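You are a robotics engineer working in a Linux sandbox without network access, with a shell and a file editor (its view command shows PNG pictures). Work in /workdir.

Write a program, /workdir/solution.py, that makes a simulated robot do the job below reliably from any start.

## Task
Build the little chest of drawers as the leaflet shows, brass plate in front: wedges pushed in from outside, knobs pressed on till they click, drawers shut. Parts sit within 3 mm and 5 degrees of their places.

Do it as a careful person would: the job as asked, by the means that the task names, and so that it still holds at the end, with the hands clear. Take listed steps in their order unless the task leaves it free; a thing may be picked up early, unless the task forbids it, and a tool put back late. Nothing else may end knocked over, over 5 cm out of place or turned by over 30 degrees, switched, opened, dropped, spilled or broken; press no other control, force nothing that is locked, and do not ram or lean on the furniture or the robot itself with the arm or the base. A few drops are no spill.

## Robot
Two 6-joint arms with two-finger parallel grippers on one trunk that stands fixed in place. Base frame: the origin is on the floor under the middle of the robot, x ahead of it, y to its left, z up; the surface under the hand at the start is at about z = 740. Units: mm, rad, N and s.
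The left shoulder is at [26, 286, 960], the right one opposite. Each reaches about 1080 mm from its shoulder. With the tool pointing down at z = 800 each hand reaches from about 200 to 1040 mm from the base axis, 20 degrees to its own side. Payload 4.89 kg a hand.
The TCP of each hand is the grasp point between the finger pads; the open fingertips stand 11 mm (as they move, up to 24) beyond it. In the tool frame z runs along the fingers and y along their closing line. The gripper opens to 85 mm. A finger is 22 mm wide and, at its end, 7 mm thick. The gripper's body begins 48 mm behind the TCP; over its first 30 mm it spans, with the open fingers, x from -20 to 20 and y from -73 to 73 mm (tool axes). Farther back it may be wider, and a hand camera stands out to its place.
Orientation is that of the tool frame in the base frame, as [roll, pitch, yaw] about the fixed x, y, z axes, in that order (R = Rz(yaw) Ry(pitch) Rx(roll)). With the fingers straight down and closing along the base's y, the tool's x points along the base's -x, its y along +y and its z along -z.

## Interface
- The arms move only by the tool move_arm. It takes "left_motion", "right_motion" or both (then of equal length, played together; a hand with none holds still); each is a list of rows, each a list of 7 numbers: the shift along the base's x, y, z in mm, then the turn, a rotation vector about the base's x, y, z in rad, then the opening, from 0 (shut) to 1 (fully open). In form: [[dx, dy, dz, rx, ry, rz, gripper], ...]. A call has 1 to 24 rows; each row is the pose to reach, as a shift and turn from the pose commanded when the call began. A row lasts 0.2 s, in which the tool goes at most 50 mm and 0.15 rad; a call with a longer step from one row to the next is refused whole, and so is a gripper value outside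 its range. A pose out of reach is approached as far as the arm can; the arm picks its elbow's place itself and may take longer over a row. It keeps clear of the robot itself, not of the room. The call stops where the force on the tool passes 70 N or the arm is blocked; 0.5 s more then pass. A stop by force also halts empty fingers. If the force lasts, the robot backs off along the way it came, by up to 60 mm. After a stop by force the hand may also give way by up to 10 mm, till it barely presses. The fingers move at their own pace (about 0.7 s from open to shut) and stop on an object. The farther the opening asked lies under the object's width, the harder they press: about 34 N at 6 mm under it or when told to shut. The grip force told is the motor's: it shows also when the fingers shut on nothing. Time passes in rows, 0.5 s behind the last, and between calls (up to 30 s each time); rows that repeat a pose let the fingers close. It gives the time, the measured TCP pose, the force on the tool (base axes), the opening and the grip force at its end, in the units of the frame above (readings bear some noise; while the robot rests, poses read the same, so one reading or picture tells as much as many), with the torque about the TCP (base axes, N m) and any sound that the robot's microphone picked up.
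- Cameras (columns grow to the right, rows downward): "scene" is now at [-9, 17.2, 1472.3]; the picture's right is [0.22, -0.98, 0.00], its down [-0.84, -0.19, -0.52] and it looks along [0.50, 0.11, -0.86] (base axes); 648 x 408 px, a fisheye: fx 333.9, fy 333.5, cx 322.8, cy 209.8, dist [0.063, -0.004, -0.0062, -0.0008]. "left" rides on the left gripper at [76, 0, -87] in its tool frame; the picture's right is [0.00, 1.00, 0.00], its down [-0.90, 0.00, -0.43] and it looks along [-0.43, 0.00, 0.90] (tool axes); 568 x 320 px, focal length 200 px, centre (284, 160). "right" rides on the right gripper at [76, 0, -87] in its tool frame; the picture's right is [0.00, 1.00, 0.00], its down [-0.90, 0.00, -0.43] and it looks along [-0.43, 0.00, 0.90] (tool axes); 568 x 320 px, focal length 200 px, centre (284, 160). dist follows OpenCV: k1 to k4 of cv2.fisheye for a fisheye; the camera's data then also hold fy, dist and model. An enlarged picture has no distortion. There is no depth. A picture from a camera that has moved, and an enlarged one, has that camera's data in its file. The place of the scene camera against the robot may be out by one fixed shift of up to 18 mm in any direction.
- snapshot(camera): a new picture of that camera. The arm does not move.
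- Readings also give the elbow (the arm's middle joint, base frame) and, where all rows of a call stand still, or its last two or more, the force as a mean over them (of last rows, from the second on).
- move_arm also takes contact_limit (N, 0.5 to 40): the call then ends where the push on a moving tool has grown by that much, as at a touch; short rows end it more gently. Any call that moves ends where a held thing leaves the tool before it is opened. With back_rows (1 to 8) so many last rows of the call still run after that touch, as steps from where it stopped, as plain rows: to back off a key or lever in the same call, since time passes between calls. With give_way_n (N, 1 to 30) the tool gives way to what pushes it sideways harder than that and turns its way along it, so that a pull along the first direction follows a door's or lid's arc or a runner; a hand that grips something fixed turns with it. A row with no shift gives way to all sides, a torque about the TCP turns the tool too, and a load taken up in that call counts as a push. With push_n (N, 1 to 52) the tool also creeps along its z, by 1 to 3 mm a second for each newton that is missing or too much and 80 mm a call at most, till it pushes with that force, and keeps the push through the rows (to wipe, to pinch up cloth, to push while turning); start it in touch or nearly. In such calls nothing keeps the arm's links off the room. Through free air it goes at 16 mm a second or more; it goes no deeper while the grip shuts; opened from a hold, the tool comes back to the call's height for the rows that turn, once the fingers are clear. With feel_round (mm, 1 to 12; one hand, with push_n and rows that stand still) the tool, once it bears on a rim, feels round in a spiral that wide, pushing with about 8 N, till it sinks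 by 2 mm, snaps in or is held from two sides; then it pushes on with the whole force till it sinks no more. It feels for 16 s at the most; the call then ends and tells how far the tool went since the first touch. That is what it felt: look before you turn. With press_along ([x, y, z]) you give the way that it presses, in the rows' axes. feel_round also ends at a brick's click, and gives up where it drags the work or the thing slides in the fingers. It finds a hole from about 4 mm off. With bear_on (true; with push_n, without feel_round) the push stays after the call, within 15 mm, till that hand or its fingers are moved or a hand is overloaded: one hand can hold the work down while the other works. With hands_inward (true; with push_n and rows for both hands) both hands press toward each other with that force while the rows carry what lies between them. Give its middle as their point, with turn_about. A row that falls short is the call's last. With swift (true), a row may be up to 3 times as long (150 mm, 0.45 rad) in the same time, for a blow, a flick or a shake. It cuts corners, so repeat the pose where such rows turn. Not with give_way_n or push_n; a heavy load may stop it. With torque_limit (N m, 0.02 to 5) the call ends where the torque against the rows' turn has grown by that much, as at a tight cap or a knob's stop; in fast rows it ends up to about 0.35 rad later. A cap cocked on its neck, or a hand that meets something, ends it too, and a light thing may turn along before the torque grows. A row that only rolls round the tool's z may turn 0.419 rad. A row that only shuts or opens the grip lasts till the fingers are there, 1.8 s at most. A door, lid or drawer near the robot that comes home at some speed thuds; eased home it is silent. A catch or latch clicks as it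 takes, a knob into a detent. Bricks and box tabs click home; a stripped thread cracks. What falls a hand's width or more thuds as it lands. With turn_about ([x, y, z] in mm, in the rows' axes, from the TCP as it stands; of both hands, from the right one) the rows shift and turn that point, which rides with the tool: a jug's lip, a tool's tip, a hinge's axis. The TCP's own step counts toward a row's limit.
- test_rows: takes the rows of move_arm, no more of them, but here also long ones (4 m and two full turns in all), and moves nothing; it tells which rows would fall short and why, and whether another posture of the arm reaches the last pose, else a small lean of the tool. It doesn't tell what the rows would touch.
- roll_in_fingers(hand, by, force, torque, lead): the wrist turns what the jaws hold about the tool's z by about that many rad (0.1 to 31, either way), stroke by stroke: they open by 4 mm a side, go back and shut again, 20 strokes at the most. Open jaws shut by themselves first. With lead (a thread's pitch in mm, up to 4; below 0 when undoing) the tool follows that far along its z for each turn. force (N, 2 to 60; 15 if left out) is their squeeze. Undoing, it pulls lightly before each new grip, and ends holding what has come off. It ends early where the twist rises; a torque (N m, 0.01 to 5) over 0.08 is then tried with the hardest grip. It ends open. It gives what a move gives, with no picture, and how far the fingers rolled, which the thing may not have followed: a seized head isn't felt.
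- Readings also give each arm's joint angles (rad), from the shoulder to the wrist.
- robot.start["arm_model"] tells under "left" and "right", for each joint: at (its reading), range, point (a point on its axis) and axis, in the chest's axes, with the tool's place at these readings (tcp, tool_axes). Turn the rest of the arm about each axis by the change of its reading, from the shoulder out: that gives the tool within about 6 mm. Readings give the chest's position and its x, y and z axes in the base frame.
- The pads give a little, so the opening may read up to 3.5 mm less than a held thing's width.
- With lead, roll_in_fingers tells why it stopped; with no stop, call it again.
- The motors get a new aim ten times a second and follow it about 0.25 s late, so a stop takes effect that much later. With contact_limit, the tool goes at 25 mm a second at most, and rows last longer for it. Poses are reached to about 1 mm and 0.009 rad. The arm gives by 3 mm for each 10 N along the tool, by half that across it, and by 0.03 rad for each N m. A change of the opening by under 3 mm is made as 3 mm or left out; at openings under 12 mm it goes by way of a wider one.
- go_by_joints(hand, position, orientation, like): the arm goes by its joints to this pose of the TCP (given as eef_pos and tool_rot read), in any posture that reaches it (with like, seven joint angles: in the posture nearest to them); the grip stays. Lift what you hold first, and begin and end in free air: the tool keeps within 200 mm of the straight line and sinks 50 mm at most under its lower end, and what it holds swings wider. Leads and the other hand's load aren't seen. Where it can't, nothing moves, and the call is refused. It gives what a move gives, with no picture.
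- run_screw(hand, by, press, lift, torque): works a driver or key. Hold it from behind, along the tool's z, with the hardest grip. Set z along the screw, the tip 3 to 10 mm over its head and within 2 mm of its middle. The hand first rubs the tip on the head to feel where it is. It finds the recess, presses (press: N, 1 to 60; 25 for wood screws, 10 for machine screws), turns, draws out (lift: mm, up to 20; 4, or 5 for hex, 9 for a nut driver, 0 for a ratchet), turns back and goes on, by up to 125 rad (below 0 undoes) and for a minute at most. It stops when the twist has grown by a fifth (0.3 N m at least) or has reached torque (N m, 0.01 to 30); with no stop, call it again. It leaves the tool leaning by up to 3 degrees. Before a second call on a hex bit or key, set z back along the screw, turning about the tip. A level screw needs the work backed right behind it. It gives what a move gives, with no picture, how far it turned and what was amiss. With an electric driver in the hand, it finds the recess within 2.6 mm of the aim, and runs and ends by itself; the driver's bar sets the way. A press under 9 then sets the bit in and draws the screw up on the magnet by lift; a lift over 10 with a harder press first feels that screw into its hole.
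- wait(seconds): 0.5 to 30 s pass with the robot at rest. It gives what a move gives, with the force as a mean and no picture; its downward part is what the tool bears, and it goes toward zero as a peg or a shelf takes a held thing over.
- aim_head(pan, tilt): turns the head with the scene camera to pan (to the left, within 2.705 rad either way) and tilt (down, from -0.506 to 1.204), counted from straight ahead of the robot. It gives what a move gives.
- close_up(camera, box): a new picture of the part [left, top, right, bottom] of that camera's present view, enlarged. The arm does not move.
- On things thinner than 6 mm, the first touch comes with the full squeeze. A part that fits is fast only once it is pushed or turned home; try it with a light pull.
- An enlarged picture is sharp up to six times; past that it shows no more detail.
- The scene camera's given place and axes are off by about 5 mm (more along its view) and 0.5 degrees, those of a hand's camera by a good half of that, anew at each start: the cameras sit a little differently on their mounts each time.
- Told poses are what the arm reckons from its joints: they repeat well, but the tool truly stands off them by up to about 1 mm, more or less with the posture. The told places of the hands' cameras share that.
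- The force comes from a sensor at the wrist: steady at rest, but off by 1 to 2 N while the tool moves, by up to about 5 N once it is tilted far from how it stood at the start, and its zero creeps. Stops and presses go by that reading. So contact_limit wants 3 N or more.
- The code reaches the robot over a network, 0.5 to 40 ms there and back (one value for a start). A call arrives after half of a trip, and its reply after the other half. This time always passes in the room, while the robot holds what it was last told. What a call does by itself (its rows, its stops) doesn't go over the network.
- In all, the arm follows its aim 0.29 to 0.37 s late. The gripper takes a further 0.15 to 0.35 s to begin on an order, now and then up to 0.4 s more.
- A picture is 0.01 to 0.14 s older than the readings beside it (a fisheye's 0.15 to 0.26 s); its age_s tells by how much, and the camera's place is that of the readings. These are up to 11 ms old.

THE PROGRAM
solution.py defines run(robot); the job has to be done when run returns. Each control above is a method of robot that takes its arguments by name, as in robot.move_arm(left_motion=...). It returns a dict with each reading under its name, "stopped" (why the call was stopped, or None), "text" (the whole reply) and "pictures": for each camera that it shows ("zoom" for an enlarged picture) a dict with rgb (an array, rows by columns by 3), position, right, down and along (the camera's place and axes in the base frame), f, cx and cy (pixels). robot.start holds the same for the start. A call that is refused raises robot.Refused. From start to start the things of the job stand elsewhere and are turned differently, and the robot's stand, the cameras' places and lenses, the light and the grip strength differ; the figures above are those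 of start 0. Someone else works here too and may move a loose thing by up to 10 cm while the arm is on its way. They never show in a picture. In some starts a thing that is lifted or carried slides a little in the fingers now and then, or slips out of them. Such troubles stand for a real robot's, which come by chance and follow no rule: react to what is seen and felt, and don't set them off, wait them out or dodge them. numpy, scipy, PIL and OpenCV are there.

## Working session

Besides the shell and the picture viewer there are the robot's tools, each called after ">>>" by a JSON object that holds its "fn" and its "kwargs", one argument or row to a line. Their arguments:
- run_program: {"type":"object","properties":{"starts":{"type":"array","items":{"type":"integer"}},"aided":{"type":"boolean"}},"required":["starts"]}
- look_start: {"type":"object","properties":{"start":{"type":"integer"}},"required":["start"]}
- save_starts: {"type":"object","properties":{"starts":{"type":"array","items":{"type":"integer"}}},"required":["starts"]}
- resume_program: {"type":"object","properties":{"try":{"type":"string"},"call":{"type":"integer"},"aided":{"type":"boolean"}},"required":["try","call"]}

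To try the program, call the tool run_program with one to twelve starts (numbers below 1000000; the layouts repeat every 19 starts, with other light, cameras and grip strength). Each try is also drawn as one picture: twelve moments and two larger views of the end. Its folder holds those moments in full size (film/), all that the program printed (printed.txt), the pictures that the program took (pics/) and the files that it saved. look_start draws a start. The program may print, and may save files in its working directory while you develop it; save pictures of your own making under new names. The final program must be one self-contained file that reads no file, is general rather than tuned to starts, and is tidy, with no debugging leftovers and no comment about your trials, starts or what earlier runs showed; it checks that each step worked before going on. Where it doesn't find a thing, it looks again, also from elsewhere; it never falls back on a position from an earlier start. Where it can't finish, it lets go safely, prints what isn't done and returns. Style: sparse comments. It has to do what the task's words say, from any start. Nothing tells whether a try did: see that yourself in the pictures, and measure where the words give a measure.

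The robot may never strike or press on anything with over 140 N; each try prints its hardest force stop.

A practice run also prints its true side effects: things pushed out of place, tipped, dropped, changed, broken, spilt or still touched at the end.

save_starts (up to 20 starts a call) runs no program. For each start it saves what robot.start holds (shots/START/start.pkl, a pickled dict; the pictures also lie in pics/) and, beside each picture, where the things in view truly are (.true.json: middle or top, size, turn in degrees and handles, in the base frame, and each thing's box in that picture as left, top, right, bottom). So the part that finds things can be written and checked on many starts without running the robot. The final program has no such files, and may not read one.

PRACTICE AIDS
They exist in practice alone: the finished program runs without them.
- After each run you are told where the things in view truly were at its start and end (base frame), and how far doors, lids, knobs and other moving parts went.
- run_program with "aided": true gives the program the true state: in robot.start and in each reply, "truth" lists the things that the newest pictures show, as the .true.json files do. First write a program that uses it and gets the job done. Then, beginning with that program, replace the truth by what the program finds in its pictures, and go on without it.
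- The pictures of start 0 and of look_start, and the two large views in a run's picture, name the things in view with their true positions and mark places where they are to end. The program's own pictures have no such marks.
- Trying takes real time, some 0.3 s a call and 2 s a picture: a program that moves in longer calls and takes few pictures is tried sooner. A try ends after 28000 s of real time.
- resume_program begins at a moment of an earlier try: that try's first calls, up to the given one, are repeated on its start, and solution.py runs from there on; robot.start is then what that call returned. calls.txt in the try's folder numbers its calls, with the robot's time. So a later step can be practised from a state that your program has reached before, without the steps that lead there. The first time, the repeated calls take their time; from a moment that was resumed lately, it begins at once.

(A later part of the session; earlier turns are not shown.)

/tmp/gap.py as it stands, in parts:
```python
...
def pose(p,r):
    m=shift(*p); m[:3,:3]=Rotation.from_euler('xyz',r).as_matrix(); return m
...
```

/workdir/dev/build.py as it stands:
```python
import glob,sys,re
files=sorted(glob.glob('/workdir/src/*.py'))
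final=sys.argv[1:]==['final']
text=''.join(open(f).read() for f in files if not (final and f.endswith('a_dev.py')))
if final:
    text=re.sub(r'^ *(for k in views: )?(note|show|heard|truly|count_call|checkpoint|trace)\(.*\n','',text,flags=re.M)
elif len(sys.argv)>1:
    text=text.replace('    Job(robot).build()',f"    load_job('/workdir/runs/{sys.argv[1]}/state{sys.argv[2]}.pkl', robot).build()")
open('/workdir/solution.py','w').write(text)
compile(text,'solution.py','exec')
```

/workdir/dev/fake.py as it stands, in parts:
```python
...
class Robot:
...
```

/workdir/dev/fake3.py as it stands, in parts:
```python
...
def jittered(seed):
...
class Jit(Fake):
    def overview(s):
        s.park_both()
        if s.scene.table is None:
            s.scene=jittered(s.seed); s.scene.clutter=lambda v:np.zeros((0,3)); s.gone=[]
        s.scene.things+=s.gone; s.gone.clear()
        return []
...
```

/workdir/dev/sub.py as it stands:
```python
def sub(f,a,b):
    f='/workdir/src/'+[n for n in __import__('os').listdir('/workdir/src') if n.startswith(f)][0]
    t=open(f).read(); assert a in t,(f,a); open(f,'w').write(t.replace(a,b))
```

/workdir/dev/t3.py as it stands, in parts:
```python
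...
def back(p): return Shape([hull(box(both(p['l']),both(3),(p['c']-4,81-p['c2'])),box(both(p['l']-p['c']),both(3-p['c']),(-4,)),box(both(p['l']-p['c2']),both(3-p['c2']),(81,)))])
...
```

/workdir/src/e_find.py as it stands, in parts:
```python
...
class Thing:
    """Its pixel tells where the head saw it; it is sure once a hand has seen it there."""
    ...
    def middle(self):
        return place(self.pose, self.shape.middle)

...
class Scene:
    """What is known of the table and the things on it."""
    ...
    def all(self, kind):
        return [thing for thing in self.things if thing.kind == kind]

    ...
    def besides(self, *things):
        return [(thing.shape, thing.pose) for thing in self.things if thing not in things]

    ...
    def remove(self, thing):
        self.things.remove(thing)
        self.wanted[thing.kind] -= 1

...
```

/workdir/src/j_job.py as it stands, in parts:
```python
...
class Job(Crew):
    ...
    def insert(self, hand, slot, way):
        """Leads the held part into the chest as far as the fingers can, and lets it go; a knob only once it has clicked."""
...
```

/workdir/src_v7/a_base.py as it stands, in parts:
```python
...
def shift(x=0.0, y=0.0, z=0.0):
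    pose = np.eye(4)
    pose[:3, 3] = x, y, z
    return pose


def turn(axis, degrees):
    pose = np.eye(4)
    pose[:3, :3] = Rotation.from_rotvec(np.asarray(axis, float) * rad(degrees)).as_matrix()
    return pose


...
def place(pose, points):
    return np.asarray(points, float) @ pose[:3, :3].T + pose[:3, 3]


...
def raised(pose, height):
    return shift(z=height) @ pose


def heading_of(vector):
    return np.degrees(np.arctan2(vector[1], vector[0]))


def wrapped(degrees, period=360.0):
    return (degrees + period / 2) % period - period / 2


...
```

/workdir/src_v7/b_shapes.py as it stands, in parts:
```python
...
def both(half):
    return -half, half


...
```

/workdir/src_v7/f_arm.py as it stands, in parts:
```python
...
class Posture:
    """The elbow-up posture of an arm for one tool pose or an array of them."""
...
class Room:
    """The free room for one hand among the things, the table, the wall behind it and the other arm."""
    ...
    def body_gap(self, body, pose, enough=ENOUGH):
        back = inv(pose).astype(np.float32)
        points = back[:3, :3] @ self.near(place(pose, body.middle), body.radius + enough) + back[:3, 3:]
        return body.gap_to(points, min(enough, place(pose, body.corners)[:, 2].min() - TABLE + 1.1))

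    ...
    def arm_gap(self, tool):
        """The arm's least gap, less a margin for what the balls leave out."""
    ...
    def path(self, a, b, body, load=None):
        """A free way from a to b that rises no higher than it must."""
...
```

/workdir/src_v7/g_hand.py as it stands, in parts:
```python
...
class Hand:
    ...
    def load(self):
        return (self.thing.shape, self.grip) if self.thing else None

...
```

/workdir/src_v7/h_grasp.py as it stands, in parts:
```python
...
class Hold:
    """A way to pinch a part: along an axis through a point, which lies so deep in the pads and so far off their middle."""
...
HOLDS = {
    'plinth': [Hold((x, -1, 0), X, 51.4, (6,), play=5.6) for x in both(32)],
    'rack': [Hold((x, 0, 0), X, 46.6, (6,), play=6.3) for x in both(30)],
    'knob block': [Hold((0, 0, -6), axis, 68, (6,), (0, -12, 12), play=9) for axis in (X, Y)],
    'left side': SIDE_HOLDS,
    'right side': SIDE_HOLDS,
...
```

View /workdir/pics/m.png

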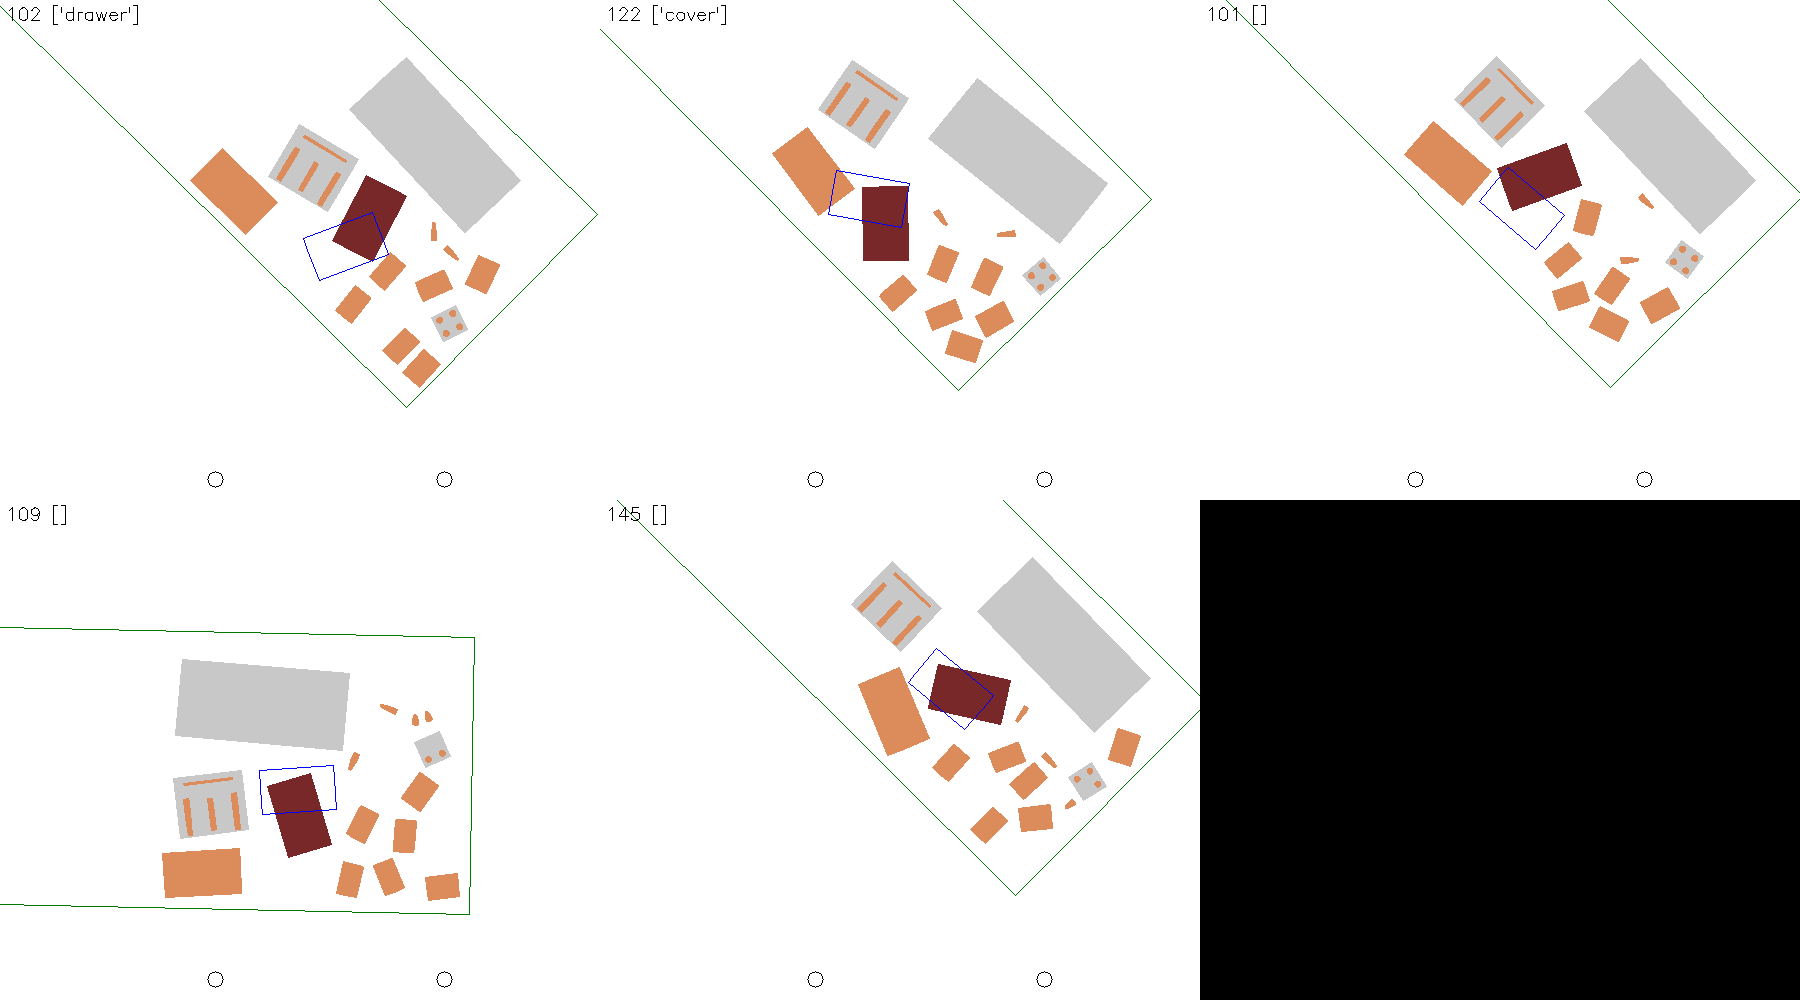

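```bash
cd /workdir && cat > /tmp/far.py <<'EOF'
import sys; sys.path.insert(0,'dev')
from fake3 import *
sh=np.array([26,286.])
def tell(sc,name):
    b=sc.all('back')[0]; r=sc.all('rack')[0]; d=b.middle[:2]-sh
    return f"{name}: {np.linalg.norm(d):.0f}/{np.linalg.norm(b.middle[:2]):.0f}/{wrapped(heading_of(r.pose[:3,1])-heading_of(np.r_[d,0]),360):.0f}"
out=[]
for n in range(19):
    table,things,off=pickle.load(open(f'/workdir/data/scene{n}.pkl','rb'))
    sc=Scene(table); sc.things=[Thing(k,shift(*off)@p) for k,p in things]; out.append(tell(sc,n))
print(' '.join(out))
print([tell(jittered(s),s) for s in (101,145)])
EOF
timeout 100 python3 /tmp/far.py; ALL=1 timeout 200 python3 dev/fake3.py 101 145 | cut -c1-150 | grep -v Setback | uniq | head -20;  cat /tmp/j1.txt /tmp/j2.txt | grep -c built; cat /tmp/j1.txt /tmp/j2.txt | grep -v "built.*\[\]" | cut -c1-150 | tail -n +6
```

```text
0: 513/595/10 1: 916/950/-41 2: 934/1007/-57 3: 945/1000/-31 4: 844/856/-47 5: 894/909/-33 6: 971/964/-23 7: 904/888/-4 8: 939/973/-39 9: 901/958/-69 10: 940/972/-15 11: 943/981/-52 12: 973/967/-38 13: 886/902/-41 14: 498/600/6 15: 923/991/-33 16: 948/969/-49 17: 966/1003/-21 18: 672/752/19
['101: 1015/1010/-31', '145: 1003/1001/-30']
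    site 6.95 []
    site at [704.  20. 758.] -130.27
    SETBACK at call 74 Failed there is no way to take the back | fetch:46 < mount:215
    SETBACK at call 78 Failed there is no way to take the back | fetch:46 < mount:215
Not done: back, cover, wedge, wedge, shelf, shelf, drawer, drawer, drawer, drawer, knob, knob, knob, knob
 cal4 cal4 i i plint:r0.6 | left :l2.7 w23 | right:l1.4 w29 | parti:l1.8 w26 | | | | | | | |
101 Not done: back, cover, wedge, wedge, shelf, shelf, | cpu 16 | steady- 0 | ['there is no way to take the back', 'there is no way to take the back',
    site 5.29 []
    site at [752. -52. 758.] -129.84
    SETBACK at call 154 Failed there is no way to take the back | fetch:46 < mount:215
    SETBACK at call 158 Failed there is no way to take the back | fetch:46 < mount:215
Not done: back, cover, wedge, wedge, shelf, shelf, drawer, drawer, drawer, drawer, knob, knob, knob, knob
 cal4 cal4 i i i plint:r0.5 | left :l2.3 w19 | right:l1.2 w22 | parti:l1.5 w22 | | | | | | | |
145 Not done: back, cover, wedge, wedge, shelf, shelf, | cpu 17 | steady- 0 | ['there is no way to take the back', 'there is no way to take the back',
56
145 Not done: back, cover, wedge, wedge, shelf, shelf, | cpu 10 | steady- 0 | ['there is no way to take the back', 'there is no way to take the back',
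147 The chest is built. | cpu 30 | steady- 0 | ['no free way for the left hand']
```

```bash
cd /workdir && cat > /tmp/far2.py <<'EOF'
import sys; sys.path.insert(0,'dev')
from fake3 import *
for seed in (101,145):
    r=Robot(seed%19); j=r.job=Jit(r); j.seed=seed; j.overview(); sc=j.scene
    for k in ('left side','right side','partition'): sc.remove(sc.all(k)[0])
    rack=sc.all('rack')[0]; back=sc.all('back')[0]; L=j.hands[0]
    room=Room(L,sc.table,sc.besides())
    for hold in HOLDS['rack']:
        P=Posture(L.shoulder,rack.pose@hold.grips); ok=np.flatnonzero(P.possible)
        print(seed,'rack',[(round(P.tilt[i]),round(P.spare[i]),round(P.roll[i]),round(float(room.body_gap(hold.body,P.tools[i])),1),round(float(room.arm_gap(raised(P.tools[i],70))))) if np.isfinite(room.arm_gap(raised(P.tools[i],70))) else (round(P.tilt[i]),'x') for i in ok][:9])
    best=[]
    for hold in HOLDS['back']:
        P=Posture(L.shoulder,back.pose@hold.grips); best.append([round(P.spare[P.tilt<t].max()) for t in (3,13,23,33,43)])
    print(' back spare',best)
EOF
timeout 100 python3 /tmp/far2.py
```

```text
101 rack [(15, 20, -144, 0.1, 181), (20, 38, -143, -0.6, 177), (25, 54, -144, -1.2, 172), (30, 69, -144, -1.8, 159), (35, 82, -145, -2.3, 148), (40, 92, -146, -2.9, 136), (45, 100, -147, -3.2, 124), (50, 105, -149, -3.2, 108), (55, 107, -151, -3.2, 89)]
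101 rack [(10, 29, -147, 0.5, 184), (15, 48, -147, 0.5, 181), (20, 66, -147, 0.4, 177), (25, 83, -147, 0.0, 172), (30, 98, -147, -0.3, 158), (35, 111, -148, -0.7, 146), (40, 122, -149, -1.2, 135), (45, 130, -150, -0.2, 122), (50, 135, -152, -1.2, 110)]
 back spare [[-115, -96, -79, -65, -54], [-97, -80, -65, -52, -43], [-119, -100, -83, -68, -57], [-93, -77, -62, -49, -40], [-123, -104, -86, -72, -61], [-89, -73, -59, -47, -38]]
145 rack [(10, 'x'), (15, 35, -145, 0.1, 180), (20, 53, -145, -0.6, 176), (25, 70, -145, -1.2, 170), (30, 84, -146, -1.8, 164), (35, 97, -146, -2.3, 157), (40, 108, -147, -2.9, 148), (45, 116, -149, -3.2, 135), (50, 121, -150, -3.2, 111)]
145 rack [(5, 21, -149, 1.0, 184), (10, 42, -149, 0.5, 183), (15, 61, -148, 0.5, 180), (20, 79, -148, 0.4, 176), (25, 96, -149, 0.0, 170), (30, 111, -149, -0.3, 164), (35, 125, -150, -0.7, 157), (40, 135, -151, -1.2, 148), (45, 143, -152, -0.2, 133)]
 back spare [[-102, -84, -69, -56, -46], [-85, -70, -56, -44, -36], [-106, -88, -72, -58, -49], [-82, -67, -53, -42, -34], [-110, -92, -76, -62, -52], [-78, -63, -50, -40, -32]]
```

```bash
cd /workdir && cp -r src src_v8 && grep -h dragged runs/*/log.txt | cut -c1-70 | tail -8; cat > /tmp/ed.py <<'EOF'
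import sys; sys.path.insert(0,'dev')
from sub import sub
sub('h_', "'rack': [Hold((x, 0, 0), X, 46.6, (6,), play=6.3) for x in both(30)],", "'rack': [Hold((x, 0, 0), X, 46.6, (6, 4, 2.5), play=6.3) for x in both(30)],")
sub('h_', "Hold((0, 0, 4), X, 58.3, (3.3,), cost=0.3), Hold((0, 0, 4), Y, 80, (3.3,), cost=2)],", "Hold((0, 0, 4), X, 58.3, (3.3, 0.3), cost=0.3), Hold((0, 0, 4), Y, 80, (3.3, 0.3), cost=2)],")
sub('i_', "place(turn(Z, heading), 34 * X)", "place(turn(Z, heading), 41 * X)")
sub('e_', "        self.pixel, self.sure = None, False\n", "        self.pixel, self.sure, self.stays = None, False, False\n")
sub('e_', '''    """Its pixel tells where the head saw it; it is sure once a hand has seen it there."""''',
 '''    """Its pixel tells where the head saw it; it is sure once a hand has seen it there. One that stays is not moved aside."""''')
sub('h_', "                if thing.kind in ('drawer', 'wedge', 'shelf', 'cover'):", "                if thing.kind in ('drawer', 'wedge', 'shelf', 'cover') and not thing.stays:")
sub('j_', '''        for thing in in_the_way:
''', '''        for thing in in_the_way:
            thing.stays = True
''')
EOF
python3 /tmp/ed.py; pkill -f fake3.py; cat /tmp/j1.txt /tmp/j2.txt | grep -c built; cat /tmp/j1.txt /tmp/j2.txt | grep -v "built.*\[\]" | cut -c1-130 | tail -n +3; (OMP_NUM_THREADS=1 timeout 500 python3 dev/fake3.py 101 102 109 > /tmp/j1.txt 2>&1 & OMP_NUM_THREADS=1 timeout 500 python3 dev/fake3.py 122 145 147 > /tmp/j2.txt 2>&1; wait); echo; cat /tmp/j1.txt /tmp/j2.txt | cut -c1-200
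```

```text
  dragged [-0.34 -0.83 -0.35 -0.18 -0.14 -0.02] [-0.3  0.2  0.6]
  dragged [0.31 0.03 0.46 0.06 0.26 0.03] [0.9 1.1 0.3]
  dragged [ 0.21  1.18 -0.39 -0.29 -0.06  0.04] [1.3 0.4 0.3]
  dragged [-0.07  0.09  0.44  0.06 -0.07 -0.06] [ 0.5  1.1 -1.2]
  dragged [ 0.63  0.09  0.36 -0.2  -0.22  0.26] [-0.8  0.4  0.1]
  dragged [ 0.97 -0.06  1.11 -0.28 -0.12  0.22] [ 3.2 -1.4  4. ]
  dragged [-0.23  0.47  0.18 -0.14  0.02 -0.01] [ 1.  -0.8  0.1]
  dragged [ 0.99  0.15  0.34 -0.14 -0.18  0.19] [0.2 0.6 0.9]
59
158 Not done: back, cover, wedge, wedge, shelf, shelf, | cpu 20 | steady- 0 | ['there is no way to take the back', 'there is no wa
101 Not done: back, cover, wedge, wedge, shelf, shelf, | cpu 10 | steady- 0 | ['there is no way to take the back', 'there is no wa
109 Not done: shelf, drawer, drawer, drawer, drawer, k | cpu 18 | steady- 0 | ['there is no way to take the shelf', 'there is no w
145 Not done: back, cover, wedge, wedge, shelf, shelf, | cpu 10 | steady- 0 | ['there is no way to take the back', 'there is no wa
147 The chest is built. | cpu 30 | steady- 0 | ['no free way for the left hand']

101 The chest is built. | cpu 48 | steady- 0 | []
102 The chest is built. | cpu 44 | steady- 0 | ['there is no room for the drawer']
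109 The chest is built. | cpu 43 | steady- 0 | []
122 The chest is built. | cpu 70 | steady- 0 | ['there is no room for the cover']
145 The chest is built. | cpu 41 | steady- 0 | []
147 The chest is built. | cpu 36 | steady- 0 | ['no free way for the left hand']
```

```bash
cd /workdir && python3 dev/build.py final && python3 dev/lint.py | head -4; awk 'length>124' solution.py; python3 dev/build.py; (OMP_NUM_THREADS=1 nice nohup python3 dev/fake3.py $(seq 200 290) > /tmp/j1.txt 2>&1 &); python3 -c "
L=[3,6,12,17,10,14,4,9,11,15,16,18]
print([ (260000+9871*i)//19*19+l for i,l in enumerate(L)])"
```

```text
undefined []
attrs never read []
long Counter({120: 42})
trailing [] triple blank []
    """Its pixel tells where the head saw it; it is sure once a hand has seen it there. One that stays is not moved aside."""
[259999, 269863, 279749, 289615, 299488, 309353, 319223, 329089, 338971, 348836, 358717, 368599]
```

```bash
cd /workdir && python3 - <<'EOF'
import sys; sys.path.insert(0,'dev')
from sub import sub
sub('e_', '''"""Its pixel tells where the head saw it; it is sure once a hand has seen it there. One that stays is not moved aside."""''',
 '''"""Its pixel tells where the head saw it. It is sure once a hand has seen it there, and stays once moved aside."""''')
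EOF
python3 dev/build.py
```

```text
(no output)
```

>>> {"fn": "run_program", "kwargs": {
  "starts": [259999,269863,279749,289615,299488,309353,319223,329089,338971,348836,358717,368599]
}}

```text
start 259999: the program ran to its end; ended at 780 s after 414 calls; force stops 0; side effects: none; picture: runs/032_start259999/film.png
truly, at the start (base frame, mm): chest plinth middle [628.0, 215.0, 749.0], turned -76.0 degrees; left chest side middle [933.0, 338.0, 813.0], turned -124.0 degrees; right chest side middle [867.0, 238.0, 813.0], turned -124.0 degrees; chest partition middle [900.0, 288.0, 796.0], turned -124.0 degrees; chest backboard middle [968.0, 243.0, 789.0], turned -124.0 degrees; chest shelf middle [334.0, 18.0, 744.0], turned -174.0 degrees; chest shelf middle [431.0, -87.0, 744.0], turned -133.0 degrees; chest cover board middle [800.0, 414.0, 757.0], turned -128.0 degrees; tusk wedge middle [701.0, 78.0, 747.0], turned -171.0 degrees; tusk wedge middle [634.0, -115.0, 747.0], turned 20.0 degrees; small drawer middle [478.0, 164.0, 758.0], turned -130.0 degrees; small drawer middle [415.0, 111.0, 758.0], turned -125.0 degrees; small drawer middle [529.0, 66.0, 758.0], turned -128.0 degrees; small drawer middle [496.0, -20.0, 758.0], turned -144.0 degrees; drawer knob middle [515.0, -124.0, 763.0], turned -150.0 degrees; drawer knob middle [534.0, -157.0, 763.0], turned -150.0 degrees
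truly, at the end (base frame, mm): chest plinth middle [670.0, 224.0, 749.0], turned -85.0 degrees; left chest side middle [665.0, 287.0, 809.0], turned -85.0 degrees; right chest side middle [677.0, 160.0, 809.0], turned -85.0 degrees; chest partition middle [665.0, 223.0, 792.0], turned -85.0 degrees; chest backboard middle [709.0, 227.0, 797.0], turned 95.0 degrees; chest shelf middle [334.0, 18.0, 744.0], turned -174.0 degrees; chest shelf middle [431.0, -87.0, 744.0], turned -133.0 degrees; chest cover board middle [671.0, 223.0, 857.0], turned 95.0 degrees; tusk wedge middle [701.0, 78.0, 747.0], turned -171.0 degrees; tusk wedge middle [665.0, 285.0, 859.0], turned -85.0 degrees; small drawer middle [478.0, 164.0, 758.0], turned -130.0 degrees; small drawer middle [415.0, 111.0, 758.0], turned -125.0 degrees; small drawer middle [529.0, 66.0, 758.0], turned -128.0 degrees; small drawer middle [496.0, -20.0, 758.0], turned -144.0 degrees; drawer knob middle [515.0, -124.0, 763.0], turned -150.0 degrees; drawer knob middle [534.0, -157.0, 763.0], turned -150.0 degrees
Setback: the wedge is not where it was
Setback: the wedge is not where it was
Setback: the wedge is not where it was
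Setback: the wedge is not where it was
Setback: the wedge is not where it was
Setback: the wedge is not where it was
Setback: the wedge is not where it was
Setback: the wedge is not where it was
Not done: wedge, shelf, shelf, drawer, drawer, drawer, drawer, knob, knob, knob, knob

start 269863: the program ran to its end; ended at 1312 s after 728 calls; force stops 0; side effects: none; picture: runs/032_start269863/film.png
truly, at the start (base frame, mm): chest plinth middle [730.0, -6.0, 749.0], turned -42.0 degrees; left chest side middle [936.0, 132.0, 813.0], turned -128.0 degrees; right chest side middle [862.0, 38.0, 813.0], turned -128.0 degrees; chest partition middle [899.0, 85.0, 796.0], turned -128.0 degrees; chest backboard middle [963.0, 34.0, 789.0], turned -128.0 degrees; chest shelf middle [361.0, -207.0, 744.0], turned -155.0 degrees; chest shelf middle [434.0, -329.0, 744.0], turned -133.0 degrees; chest cover board middle [777.0, 223.0, 757.0], turned -127.0 degrees; tusk wedge middle [691.0, -283.0, 747.0], turned -126.0 degrees; tusk wedge middle [560.0, -260.0, 747.0], turned 96.0 degrees; small drawer middle [567.0, -57.0, 758.0], turned -128.0 degrees; small drawer middle [444.0, -66.0, 758.0], turned -152.0 degrees; small drawer middle [649.0, -155.0, 758.0], turned -104.0 degrees; small drawer middle [486.0, -193.0, 758.0], turned -131.0 degrees; drawer knob middle [531.0, -341.0, 763.0], turned -138.0 degrees; drawer knob middle [557.0, -369.0, 763.0], turned -138.0 degrees
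truly, at the end (base frame, mm): chest plinth middle [700.0, 18.0, 749.0], turned -70.0 degrees; left chest side middle [678.0, 78.0, 809.0], turned -70.0 degrees; right chest side middle [722.0, -42.0, 809.0], turned -70.0 degrees; chest partition middle [695.0, 16.0, 792.0], turned -70.0 degrees; chest backboard middle [736.0, 31.0, 797.0], turned -70.0 degrees; chest shelf middle [685.0, 46.0, 799.0], turned -70.0 degrees; chest shelf middle [707.0, -14.0, 799.0], turned -70.0 degrees; chest cover board middle [700.0, 18.0, 857.0], turned 110.0 degrees; tusk wedge middle [721.0, -41.0, 859.0], turned 110.0 degrees; tusk wedge middle [678.0, 77.0, 859.0], turned -70.0 degrees; small drawer middle [707.0, -14.0, 821.0], turned -70.0 degrees; small drawer middle [707.0, -14.0, 776.0], turned -70.0 degrees; small drawer middle [685.0, 46.0, 821.0], turned -70.0 degrees; small drawer middle [685.0, 46.0, 776.0], turned -70.0 degrees; drawer knob middle [664.0, -30.0, 821.0], turned -70.0 degrees; drawer knob middle [642.0, 30.0, 776.0], turned -70.0 degrees
The chest is built.

start 279749: the program ran to its end; ended at 1412 s after 782 calls; force stops 0; side effects: none; picture: runs/032_start279749/film.png
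truly, at the start (base frame, mm): chest plinth middle [748.0, -104.0, 749.0], turned -56.0 degrees; left chest side middle [965.0, 136.0, 813.0], turned -143.0 degrees; right chest side middle [869.0, 64.0, 813.0], turned -143.0 degrees; chest partition middle [917.0, 100.0, 796.0], turned -143.0 degrees; chest backboard middle [966.0, 35.0, 789.0], turned -143.0 degrees; chest shelf middle [426.0, -259.0, 744.0], turned -61.0 degrees; chest shelf middle [595.0, -483.0, 744.0], turned -15.0 degrees; chest cover board middle [680.0, 128.0, 757.0], turned 18.0 degrees; tusk wedge middle [655.0, -212.0, 747.0], turned -136.0 degrees; tusk wedge middle [577.0, -300.0, 747.0], turned 69.0 degrees; small drawer middle [536.0, -9.0, 758.0], turned -134.0 degrees; small drawer middle [377.0, -138.0, 758.0], turned -143.0 degrees; small drawer middle [586.0, -169.0, 758.0], turned -153.0 degrees; small drawer middle [531.0, -228.0, 758.0], turned -141.0 degrees; drawer knob middle [498.0, -346.0, 763.0], turned -159.0 degrees; drawer knob middle [512.0, -382.0, 763.0], turned -159.0 degrees
truly, at the end (base frame, mm): chest plinth middle [738.0, -41.0, 749.0], turned -137.0 degrees; left chest side middle [785.0, 3.0, 809.0], turned -137.0 degrees; right chest side middle [691.0, -85.0, 809.0], turned -137.0 degrees; chest partition middle [734.0, -37.0, 792.0], turned -137.0 degrees; chest backboard middle [764.0, -69.0, 797.0], turned -137.0 degrees; chest shelf middle [758.0, -16.0, 799.0], turned -137.0 degrees; chest cover board middle [738.0, -41.0, 857.0], turned 43.0 degrees; tusk wedge middle [692.0, -83.0, 859.0], turned 43.0 degrees; tusk wedge middle [783.0, 2.0, 859.0], turned -137.0 degrees; small drawer middle [711.0, -59.0, 821.0], turned -137.0 degrees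; small drawer middle [758.0, -15.0, 821.0], turned -137.0 degrees; small drawer middle [711.0, -59.0, 776.0], turned -137.0 degrees; small drawer middle [757.0, -16.0, 776.0], turned -137.0 degrees; drawer knob middle [680.0, -26.0, 776.0], turned -137.0 degrees; drawer knob middle [681.0, -26.0, 821.0], turned -137.0 degrees; knob block middle [487.0, -371.0, 749.0], turned -159.0 degrees
Setback: the plinth is not where it was
The chest is built.

start 289615: the program ran to its end; ended at 1332 s after 755 calls; force stops 0; side effects: none; picture: runs/032_start289615/film.png
truly, at the start (base frame, mm): chest plinth middle [759.0, 0.0, 749.0], turned -20.0 degrees; left chest side middle [939.0, 273.0, 813.0], turned -117.0 degrees; right chest side middle [884.0, 166.0, 813.0], turned -117.0 degrees; chest partition middle [912.0, 219.0, 796.0], turned -117.0 degrees; chest backboard middle [984.0, 182.0, 789.0], turned -117.0 degrees; chest shelf middle [365.0, -88.0, 744.0], turned -35.0 degrees; chest shelf middle [660.0, -328.0, 744.0], turned -117.0 degrees; chest cover board middle [657.0, 200.0, 757.0], turned -145.0 degrees; tusk wedge middle [710.0, -177.0, 747.0], turned -135.0 degrees; tusk wedge middle [616.0, -201.0, 747.0], turned 18.0 degrees; small drawer middle [520.0, 7.0, 758.0], turned -134.0 degrees; small drawer middle [450.0, -40.0, 758.0], turned -128.0 degrees; small drawer middle [636.0, -82.0, 758.0], turned -136.0 degrees; small drawer middle [559.0, -122.0, 758.0], turned -121.0 degrees; drawer knob middle [498.0, -181.0, 763.0], turned -147.0 degrees; drawer knob middle [519.0, -213.0, 763.0], turned -147.0 degrees
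truly, at the end (base frame, mm): chest plinth middle [767.0, 39.0, 749.0], turned -121.0 degrees; left chest side middle [801.0, 94.0, 809.0], turned -121.0 degrees; right chest side middle [734.0, -15.0, 809.0], turned -121.0 degrees; chest partition middle [763.0, 42.0, 792.0], turned -121.0 degrees; chest backboard middle [801.0, 20.0, 797.0], turned -121.0 degrees; chest shelf middle [780.0, 69.0, 799.0], turned 59.0 degrees; chest shelf middle [747.0, 14.0, 799.0], turned -121.0 degrees; chest cover board middle [767.0, 40.0, 857.0], turned -121.0 degrees; tusk wedge middle [735.0, -14.0, 859.0], turned 59.0 degrees; tusk wedge middle [800.0, 93.0, 859.0], turned -121.0 degrees; small drawer middle [780.0, 69.0, 776.0], turned -121.0 degrees; small drawer middle [780.0, 70.0, 821.0], turned -121.0 degrees; small drawer middle [747.0, 15.0, 776.0], turned -121.0 degrees; small drawer middle [747.0, 15.0, 821.0], turned -121.0 degrees; drawer knob middle [742.0, 93.0, 821.0], turned -121.0 degrees; drawer knob middle [708.0, 39.0, 821.0], turned -121.0 degrees
The chest is built.

start 299488: the program ran to its end; ended at 1415 s after 820 calls; force stops 0; side effects: none; picture: runs/032_start299488/film.png
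truly, at the start (base frame, mm): chest plinth middle [623.0, 55.0, 749.0], turned 114.0 degrees; left chest side middle [905.0, 250.0, 813.0], turned -113.0 degrees; right chest side middle [858.0, 140.0, 813.0], turned -113.0 degrees; chest partition middle [882.0, 195.0, 796.0], turned -113.0 degrees; chest backboard middle [957.0, 163.0, 789.0], turned -113.0 degrees; chest shelf middle [390.0, -188.0, 744.0], turned 59.0 degrees; chest shelf middle [656.0, -388.0, 744.0], turned 144.0 degrees; chest cover board middle [786.0, 338.0, 757.0], turned 38.0 degrees; tusk wedge middle [719.0, -117.0, 747.0], turned 41.0 degrees; tusk wedge middle [645.0, -188.0, 747.0], turned 72.0 degrees; small drawer middle [426.0, 19.0, 758.0], turned -140.0 degrees; small drawer middle [364.0, -29.0, 758.0], turned -130.0 degrees; small drawer middle [542.0, -70.0, 758.0], turned -147.0 degrees; small drawer middle [504.0, -162.0, 758.0], turned -130.0 degrees; drawer knob middle [470.0, -221.0, 747.0], turned -118.0 degrees; drawer knob middle [500.0, -278.0, 763.0], turned -137.0 degrees
truly, at the end (base frame, mm): chest plinth middle [681.0, 115.0, 749.0], turned -77.0 degrees; left chest side middle [667.0, 177.0, 809.0], turned -77.0 degrees; right chest side middle [695.0, 52.0, 809.0], turned -77.0 degrees; chest partition middle [675.0, 113.0, 792.0], turned -77.0 degrees; chest backboard middle [718.0, 123.0, 797.0], turned 103.0 degrees; chest shelf middle [670.0, 145.0, 799.0], turned 103.0 degrees; chest shelf middle [684.0, 82.0, 799.0], turned 103.0 degrees; chest cover board middle [681.0, 114.0, 857.0], turned -77.0 degrees; tusk wedge middle [667.0, 175.0, 859.0], turned -77.0 degrees; tusk wedge middle [695.0, 54.0, 859.0], turned 103.0 degrees; small drawer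 middle [683.0, 83.0, 776.0], turned -77.0 degrees; small drawer middle [669.0, 145.0, 776.0], turned -77.0 degrees; small drawer middle [683.0, 83.0, 821.0], turned -77.0 degrees; small drawer middle [669.0, 145.0, 821.0], turned -77.0 degrees; drawer knob middle [625.0, 135.0, 776.0], turned -77.0 degrees; drawer knob middle [625.0, 135.0, 821.0], turned -77.0 degrees
Setback: the cover slipped out of the left hand
Setback: the shelf slipped out of the right hand
Setback: the drawer slipped out of the left hand
The chest is built.

start 309353: the program ran to its end; ended at 1314 s after 746 calls; force stops 0; side effects: none; picture: runs/032_start309353/film.png
truly, at the start (base frame, mm): chest plinth middle [405.0, 26.0, 749.0], turned 1.0 degrees; left chest side middle [436.0, 343.0, 813.0], turned -83.0 degrees; right chest side middle [449.0, 224.0, 813.0], turned -83.0 degrees; chest partition middle [442.0, 284.0, 796.0], turned -83.0 degrees; chest backboard middle [524.0, 293.0, 789.0], turned -83.0 degrees; chest shelf middle [278.0, -287.0, 744.0], turned 180.0 degrees; chest shelf middle [470.0, -251.0, 744.0], turned 167.0 degrees; chest cover board middle [299.0, 314.0, 757.0], turned -95.0 degrees; tusk wedge middle [546.0, -101.0, 747.0], turned -135.0 degrees; tusk wedge middle [697.0, -149.0, 747.0], turned 1.0 degrees; small drawer middle [277.0, -94.0, 758.0], turned -98.0 degrees; small drawer middle [264.0, -196.0, 758.0], turned -75.0 degrees; small drawer middle [428.0, -110.0, 758.0], turned -110.0 degrees; small drawer middle [367.0, -230.0, 758.0], turned -88.0 degrees; drawer knob middle [598.0, -290.0, 763.0], turned -60.0 degrees; drawer knob middle [666.0, -250.0, 746.0], turned 41.0 degrees
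truly, at the end (base frame, mm): chest plinth middle [508.0, 53.0, 749.0], turned -92.0 degrees; left chest side middle [511.0, 116.0, 809.0], turned -92.0 degrees; right chest side middle [506.0, -12.0, 809.0], turned -92.0 degrees; chest partition middle [503.0, 53.0, 792.0], turned -92.0 degrees; chest backboard middle [547.0, 51.0, 797.0], turned -92.0 degrees; chest shelf middle [502.0, 21.0, 799.0], turned -92.0 degrees; chest shelf middle [505.0, 85.0, 799.0], turned -92.0 degrees; chest cover board middle [508.0, 53.0, 857.0], turned -92.0 degrees; tusk wedge middle [505.0, -10.0, 859.0], turned 88.0 degrees; tusk wedge middle [511.0, 115.0, 859.0], turned -92.0 degrees; small drawer middle [505.0, 85.0, 776.0], turned -92.0 degrees; small drawer middle [502.0, 21.0, 776.0], turned -92.0 degrees; small drawer middle [505.0, 85.0, 821.0], turned -92.0 degrees; small drawer middle [502.0, 20.0, 821.0], turned -92.0 degrees; drawer knob middle [457.0, 22.0, 821.0], turned -92.0 degrees; drawer knob middle [460.0, 87.0, 776.0], turned 88.0 degrees
The chest is built.

start 319223: the program ran to its end; ended at 1478 s after 824 calls; force stops 0; side effects: none; picture: runs/032_start319223/film.png
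truly, at the start (base frame, mm): chest plinth middle [737.0, -14.0, 749.0], turned 136.0 degrees; left chest side middle [860.0, 203.0, 813.0], turned -150.0 degrees; right chest side middle [756.0, 143.0, 813.0], turned -150.0 degrees; chest partition middle [808.0, 173.0, 796.0], turned -150.0 degrees; chest backboard middle [849.0, 102.0, 789.0], turned -150.0 degrees; chest shelf middle [517.0, 171.0, 744.0], turned 19.0 degrees; chest shelf middle [648.0, -261.0, 744.0], turned -145.0 degrees; chest cover board middle [733.0, 339.0, 757.0], turned 35.0 degrees; tusk wedge middle [722.0, -136.0, 747.0], turned -129.0 degrees; tusk wedge middle [565.0, -151.0, 747.0], turned -81.0 degrees; small drawer middle [591.0, 94.0, 758.0], turned -133.0 degrees; small drawer middle [457.0, 16.0, 758.0], turned -136.0 degrees; small drawer middle [608.0, -36.0, 758.0], turned -132.0 degrees; small drawer middle [459.0, -82.0, 758.0], turned -136.0 degrees; drawer knob middle [490.0, -175.0, 763.0], turned -121.0 degrees; drawer knob middle [534.0, -168.0, 747.0], turned 157.0 degrees
truly, at the end (base frame, mm): chest plinth middle [687.0, -39.0, 749.0], turned -138.0 degrees; left chest side middle [734.0, 4.0, 809.0], turned -138.0 degrees; right chest side middle [640.0, -83.0, 809.0], turned -138.0 degrees; chest partition middle [683.0, -35.0, 792.0], turned -138.0 degrees; chest backboard middle [713.0, -68.0, 797.0], turned -138.0 degrees; chest shelf middle [708.0, -14.0, 799.0], turned 42.0 degrees; chest shelf middle [660.0, -58.0, 799.0], turned -138.0 degrees; chest cover board middle [687.0, -39.0, 857.0], turned 42.0 degrees; tusk wedge middle [641.0, -81.0, 859.0], turned 43.0 degrees; tusk wedge middle [733.0, 3.0, 859.0], turned -138.0 degrees; small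 drawer middle [707.0, -15.0, 776.0], turned -138.0 degrees; small drawer middle [707.0, -14.0, 821.0], turned -138.0 degrees; small drawer middle [660.0, -57.0, 776.0], turned -138.0 degrees; small drawer middle [660.0, -57.0, 821.0], turned -138.0 degrees; drawer knob middle [630.0, -24.0, 821.0], turned -136.0 degrees; drawer knob middle [676.0, 19.0, 776.0], turned -138.0 degrees
Setback: the shelf slipped out of the left hand
Setback: the shelf is not where it was
The chest is built.

start 329089: the program ran to its end; ended at 1304 s after 737 calls; force stops 0; side effects: none; picture: runs/032_start329089/film.png
truly, at the start (base frame, mm): chest plinth middle [718.0, 125.0, 749.0], turned 61.0 degrees; left chest side middle [956.0, 340.0, 813.0], turned -162.0 degrees; right chest side middle [842.0, 302.0, 813.0], turned -162.0 degrees; chest partition middle [899.0, 321.0, 796.0], turned -162.0 degrees; chest backboard middle [925.0, 244.0, 789.0], turned -162.0 degrees; chest shelf middle [351.0, -6.0, 744.0], turned 19.0 degrees; chest shelf middle [590.0, -252.0, 744.0], turned -38.0 degrees; chest cover board middle [770.0, 440.0, 757.0], turned -145.0 degrees; tusk wedge middle [642.0, -43.0, 747.0], turned 133.0 degrees; tusk wedge middle [599.0, -96.0, 747.0], turned -128.0 degrees; small drawer middle [512.0, 143.0, 758.0], turned -121.0 degrees; small drawer middle [440.0, 93.0, 758.0], turned -131.0 degrees; small drawer middle [577.0, 26.0, 758.0], turned -142.0 degrees; small drawer middle [491.0, -8.0, 758.0], turned -116.0 degrees; drawer knob middle [504.0, -154.0, 763.0], turned -121.0 degrees; drawer knob middle [537.0, -173.0, 763.0], turned -121.0 degrees
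truly, at the end (base frame, mm): chest plinth middle [686.0, 235.0, 749.0], turned -67.0 degrees; left chest side middle [662.0, 294.0, 809.0], turned -67.0 degrees; right chest side middle [711.0, 176.0, 809.0], turned -67.0 degrees; chest partition middle [681.0, 233.0, 792.0], turned -67.0 degrees; chest backboard middle [722.0, 250.0, 797.0], turned 113.0 degrees; chest shelf middle [670.0, 263.0, 799.0], turned 113.0 degrees; chest shelf middle [695.0, 204.0, 799.0], turned -67.0 degrees; chest cover board middle [686.0, 235.0, 857.0], turned 113.0 degrees; tusk wedge middle [710.0, 178.0, 859.0], turned 113.0 degrees; tusk wedge middle [662.0, 293.0, 859.0], turned -68.0 degrees; small drawer middle [670.0, 263.0, 776.0], turned -67.0 degrees; small drawer middle [694.0, 204.0, 776.0], turned -68.0 degrees; small drawer middle [694.0, 204.0, 821.0], turned -67.0 degrees; small drawer middle [670.0, 263.0, 821.0], turned -68.0 degrees; drawer knob middle [628.0, 246.0, 776.0], turned -67.0 degrees; drawer knob middle [628.0, 246.0, 821.0], turned 111.0 degrees
The chest is built.

start 338971: the program ran to its end; ended at 1219 s after 693 calls; force stops 0; side effects: none; picture: runs/032_start338971/film.png
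truly, at the start (base frame, mm): chest plinth middle [746.0, 106.0, 749.0], turned -119.0 degrees; left chest side middle [971.0, 286.0, 813.0], turned -148.0 degrees; right chest side middle [869.0, 223.0, 813.0], turned -148.0 degrees; chest partition middle [920.0, 255.0, 796.0], turned -148.0 degrees; chest backboard middle [963.0, 185.0, 789.0], turned -148.0 degrees; chest shelf middle [370.0, -33.0, 744.0], turned -168.0 degrees; chest shelf middle [482.0, -105.0, 744.0], turned -138.0 degrees; chest cover board middle [757.0, 358.0, 757.0], turned -140.0 degrees; tusk wedge middle [696.0, -104.0, 747.0], turned -83.0 degrees; tusk wedge middle [606.0, -132.0, 747.0], turned 140.0 degrees; small drawer middle [535.0, 95.0, 758.0], turned -147.0 degrees; small drawer middle [452.0, 27.0, 758.0], turned -139.0 degrees; small drawer middle [630.0, 0.0, 758.0], turned -116.0 degrees; small drawer middle [548.0, -53.0, 758.0], turned -144.0 degrees; drawer knob middle [573.0, -218.0, 763.0], turned -125.0 degrees; drawer knob middle [605.0, -239.0, 763.0], turned -125.0 degrees
truly, at the end (base frame, mm): chest plinth middle [736.0, 128.0, 749.0], turned -122.0 degrees; left chest side middle [770.0, 183.0, 809.0], turned -122.0 degrees; right chest side middle [703.0, 74.0, 809.0], turned -122.0 degrees; chest partition middle [732.0, 132.0, 792.0], turned -122.0 degrees; chest backboard middle [769.0, 108.0, 797.0], turned -122.0 degrees; chest shelf middle [749.0, 158.0, 799.0], turned -122.0 degrees; chest cover board middle [736.0, 128.0, 857.0], turned -122.0 degrees; tusk wedge middle [769.0, 182.0, 859.0], turned -122.0 degrees; tusk wedge middle [703.0, 76.0, 859.0], turned 59.0 degrees; small drawer middle [715.0, 104.0, 776.0], turned -122.0 degrees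; small drawer middle [749.0, 158.0, 776.0], turned -122.0 degrees; small drawer middle [749.0, 158.0, 821.0], turned -122.0 degrees; small drawer middle [716.0, 105.0, 821.0], turned -122.0 degrees; drawer knob middle [711.0, 182.0, 821.0], turned 58.0 degrees; drawer knob middle [677.0, 127.0, 776.0], turned -122.0 degrees; drawer knob middle [677.0, 128.0, 821.0], turned -122.0 degrees
The chest is built.

start 348836: the program ran to its end; ended at 1280 s after 706 calls; force stops 0; side effects: none; picture: runs/032_start348836/film.png
truly, at the start (base frame, mm): chest plinth middle [706.0, 194.0, 749.0], turned 87.0 degrees; left chest side middle [913.0, 379.0, 813.0], turned -123.0 degrees; right chest side middle [848.0, 278.0, 813.0], turned -123.0 degrees; chest partition middle [881.0, 328.0, 796.0], turned -123.0 degrees; chest backboard middle [949.0, 284.0, 789.0], turned -123.0 degrees; chest shelf middle [379.0, 14.0, 744.0], turned -25.0 degrees; chest shelf middle [510.0, -90.0, 744.0], turned -143.0 degrees; chest cover board middle [827.0, 501.0, 757.0], turned -146.0 degrees; tusk wedge middle [678.0, -6.0, 747.0], turned 65.0 degrees; tusk wedge middle [623.0, -42.0, 747.0], turned 29.0 degrees; small drawer middle [527.0, 152.0, 758.0], turned -143.0 degrees; small drawer middle [443.0, 109.0, 758.0], turned -120.0 degrees; small drawer middle [592.0, 61.0, 758.0], turned -134.0 degrees; small drawer middle [534.0, 6.0, 758.0], turned -147.0 degrees; drawer knob middle [681.0, -93.0, 763.0], turned -156.0 degrees; drawer knob middle [697.0, -128.0, 763.0], turned -156.0 degrees
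truly, at the end (base frame, mm): chest plinth middle [689.0, 236.0, 749.0], turned -70.0 degrees; left chest side middle [667.0, 295.0, 809.0], turned -70.0 degrees; right chest side middle [712.0, 175.0, 809.0], turned -70.0 degrees; chest partition middle [684.0, 234.0, 792.0], turned -70.0 degrees; chest backboard middle [726.0, 249.0, 797.0], turned 110.0 degrees; chest shelf middle [674.0, 264.0, 799.0], turned 110.0 degrees; chest shelf middle [696.0, 204.0, 799.0], turned 111.0 degrees; chest cover board middle [689.0, 235.0, 857.0], turned 110.0 degrees; tusk wedge middle [711.0, 177.0, 859.0], turned 110.0 degrees; tusk wedge middle [668.0, 294.0, 859.0], turned -70.0 degrees; small drawer middle [674.0, 264.0, 776.0], turned -70.0 degrees; small drawer middle [696.0, 204.0, 776.0], turned -70.0 degrees; small drawer middle [674.0, 264.0, 821.0], turned -70.0 degrees; small drawer middle [696.0, 204.0, 821.0], turned -70.0 degrees; drawer knob middle [632.0, 248.0, 776.0], turned -70.0 degrees; drawer knob middle [654.0, 188.0, 821.0], turned -70.0 degrees
The chest is built.

start 358717: the program ran to its end; ended at 1259 s after 740 calls; force stops 0; side effects: none; picture: runs/032_start358717/film.png
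truly, at the start (base frame, mm): chest plinth middle [658.0, 179.0, 749.0], turned -118.0 degrees; left chest side middle [968.0, 229.0, 813.0], turned -148.0 degrees; right chest side middle [866.0, 165.0, 813.0], turned -148.0 degrees; chest partition middle [917.0, 197.0, 796.0], turned -148.0 degrees; chest backboard middle [960.0, 127.0, 789.0], turned -148.0 degrees; chest shelf middle [394.0, -71.0, 744.0], turned -173.0 degrees; chest shelf middle [498.0, -161.0, 744.0], turned 21.0 degrees; chest cover board middle [812.0, 343.0, 757.0], turned -137.0 degrees; tusk wedge middle [773.0, -20.0, 747.0], turned -131.0 degrees; tusk wedge middle [691.0, -121.0, 747.0], turned -84.0 degrees; small drawer middle [567.0, 58.0, 758.0], turned -139.0 degrees; small drawer middle [482.0, -19.0, 758.0], turned -150.0 degrees; small drawer middle [636.0, -33.0, 758.0], turned -134.0 degrees; small drawer middle [583.0, -112.0, 758.0], turned -130.0 degrees; drawer knob middle [596.0, -205.0, 763.0], turned -128.0 degrees; drawer knob middle [626.0, -229.0, 763.0], turned -128.0 degrees
truly, at the end (base frame, mm): chest plinth middle [714.0, 141.0, 749.0], turned -70.0 degrees; left chest side middle [692.0, 201.0, 809.0], turned -70.0 degrees; right chest side middle [736.0, 81.0, 809.0], turned -70.0 degrees; chest partition middle [709.0, 139.0, 792.0], turned -70.0 degrees; chest backboard middle [750.0, 155.0, 797.0], turned 110.0 degrees; chest shelf middle [699.0, 169.0, 799.0], turned -70.0 degrees; chest shelf middle [721.0, 109.0, 799.0], turned 110.0 degrees; chest cover board middle [714.0, 141.0, 857.0], turned 110.0 degrees; tusk wedge middle [735.0, 83.0, 859.0], turned 110.0 degrees; tusk wedge middle [693.0, 200.0, 859.0], turned -70.0 degrees; small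 drawer middle [699.0, 169.0, 776.0], turned -70.0 degrees; small drawer middle [721.0, 109.0, 776.0], turned -70.0 degrees; small drawer middle [721.0, 109.0, 821.0], turned -70.0 degrees; small drawer middle [699.0, 169.0, 821.0], turned -70.0 degrees; drawer knob middle [678.0, 94.0, 776.0], turned 24.0 degrees; drawer knob middle [678.0, 94.0, 821.0], turned 110.0 degrees
The chest is built.

start 368599: the program ran to its end; ended at 1387 s after 775 calls; force stops 0; side effects: none; picture: runs/032_start368599/film.png
truly, at the start (base frame, mm): chest plinth middle [560.0, 3.0, 749.0], turned 77.0 degrees; left chest side middle [603.0, 308.0, 813.0], turned -72.0 degrees; right chest side middle [640.0, 194.0, 813.0], turned -72.0 degrees; chest partition middle [621.0, 251.0, 796.0], turned -72.0 degrees; chest backboard middle [699.0, 277.0, 789.0], turned -72.0 degrees; chest shelf middle [401.0, -367.0, 744.0], turned -10.0 degrees; chest shelf middle [574.0, -366.0, 744.0], turned 121.0 degrees; chest cover board middle [462.0, 295.0, 757.0], turned -83.0 degrees; tusk wedge middle [729.0, -96.0, 747.0], turned -52.0 degrees; tusk wedge middle [735.0, -175.0, 747.0], turned 36.0 degrees; small drawer middle [405.0, -99.0, 758.0], turned -102.0 degrees; small drawer middle [421.0, -236.0, 758.0], turned -86.0 degrees; small drawer middle [606.0, -166.0, 758.0], turned -100.0 degrees; small drawer middle [527.0, -258.0, 758.0], turned -124.0 degrees; drawer knob middle [726.0, -282.0, 763.0], turned -89.0 degrees; drawer knob middle [773.0, -241.0, 746.0], turned 67.0 degrees
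truly, at the end (base frame, mm): chest plinth middle [594.0, 4.0, 749.0], turned -101.0 degrees; left chest side middle [606.0, 67.0, 809.0], turned -101.0 degrees; right chest side middle [582.0, -59.0, 809.0], turned -100.0 degrees; chest partition middle [588.0, 5.0, 792.0], turned -101.0 degrees; chest backboard middle [632.0, -2.0, 797.0], turned -101.0 degrees; chest shelf middle [595.0, 36.0, 799.0], turned 79.0 degrees; chest shelf middle [584.0, -27.0, 799.0], turned 80.0 degrees; chest cover board middle [594.0, 4.0, 857.0], turned -101.0 degrees; tusk wedge middle [582.0, -57.0, 859.0], turned 80.0 degrees; tusk wedge middle [605.0, 66.0, 859.0], turned -101.0 degrees; small drawer middle [583.0, -27.0, 821.0], turned -101.0 degrees; small drawer middle [595.0, 36.0, 776.0], turned -101.0 degrees; small drawer middle [583.0, -27.0, 776.0], turned -101.0 degrees; small drawer middle [595.0, 36.0, 821.0], turned -100.0 degrees; drawer knob middle [538.0, -18.0, 821.0], turned -101.0 degrees; drawer knob middle [550.0, 44.0, 776.0], turned 79.0 degrees
Setback: the plinth slipped out of the right hand
Setback: the plinth slipped out of the right hand
Setback: the shelf slipped out of the right hand
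The chest is built.
```

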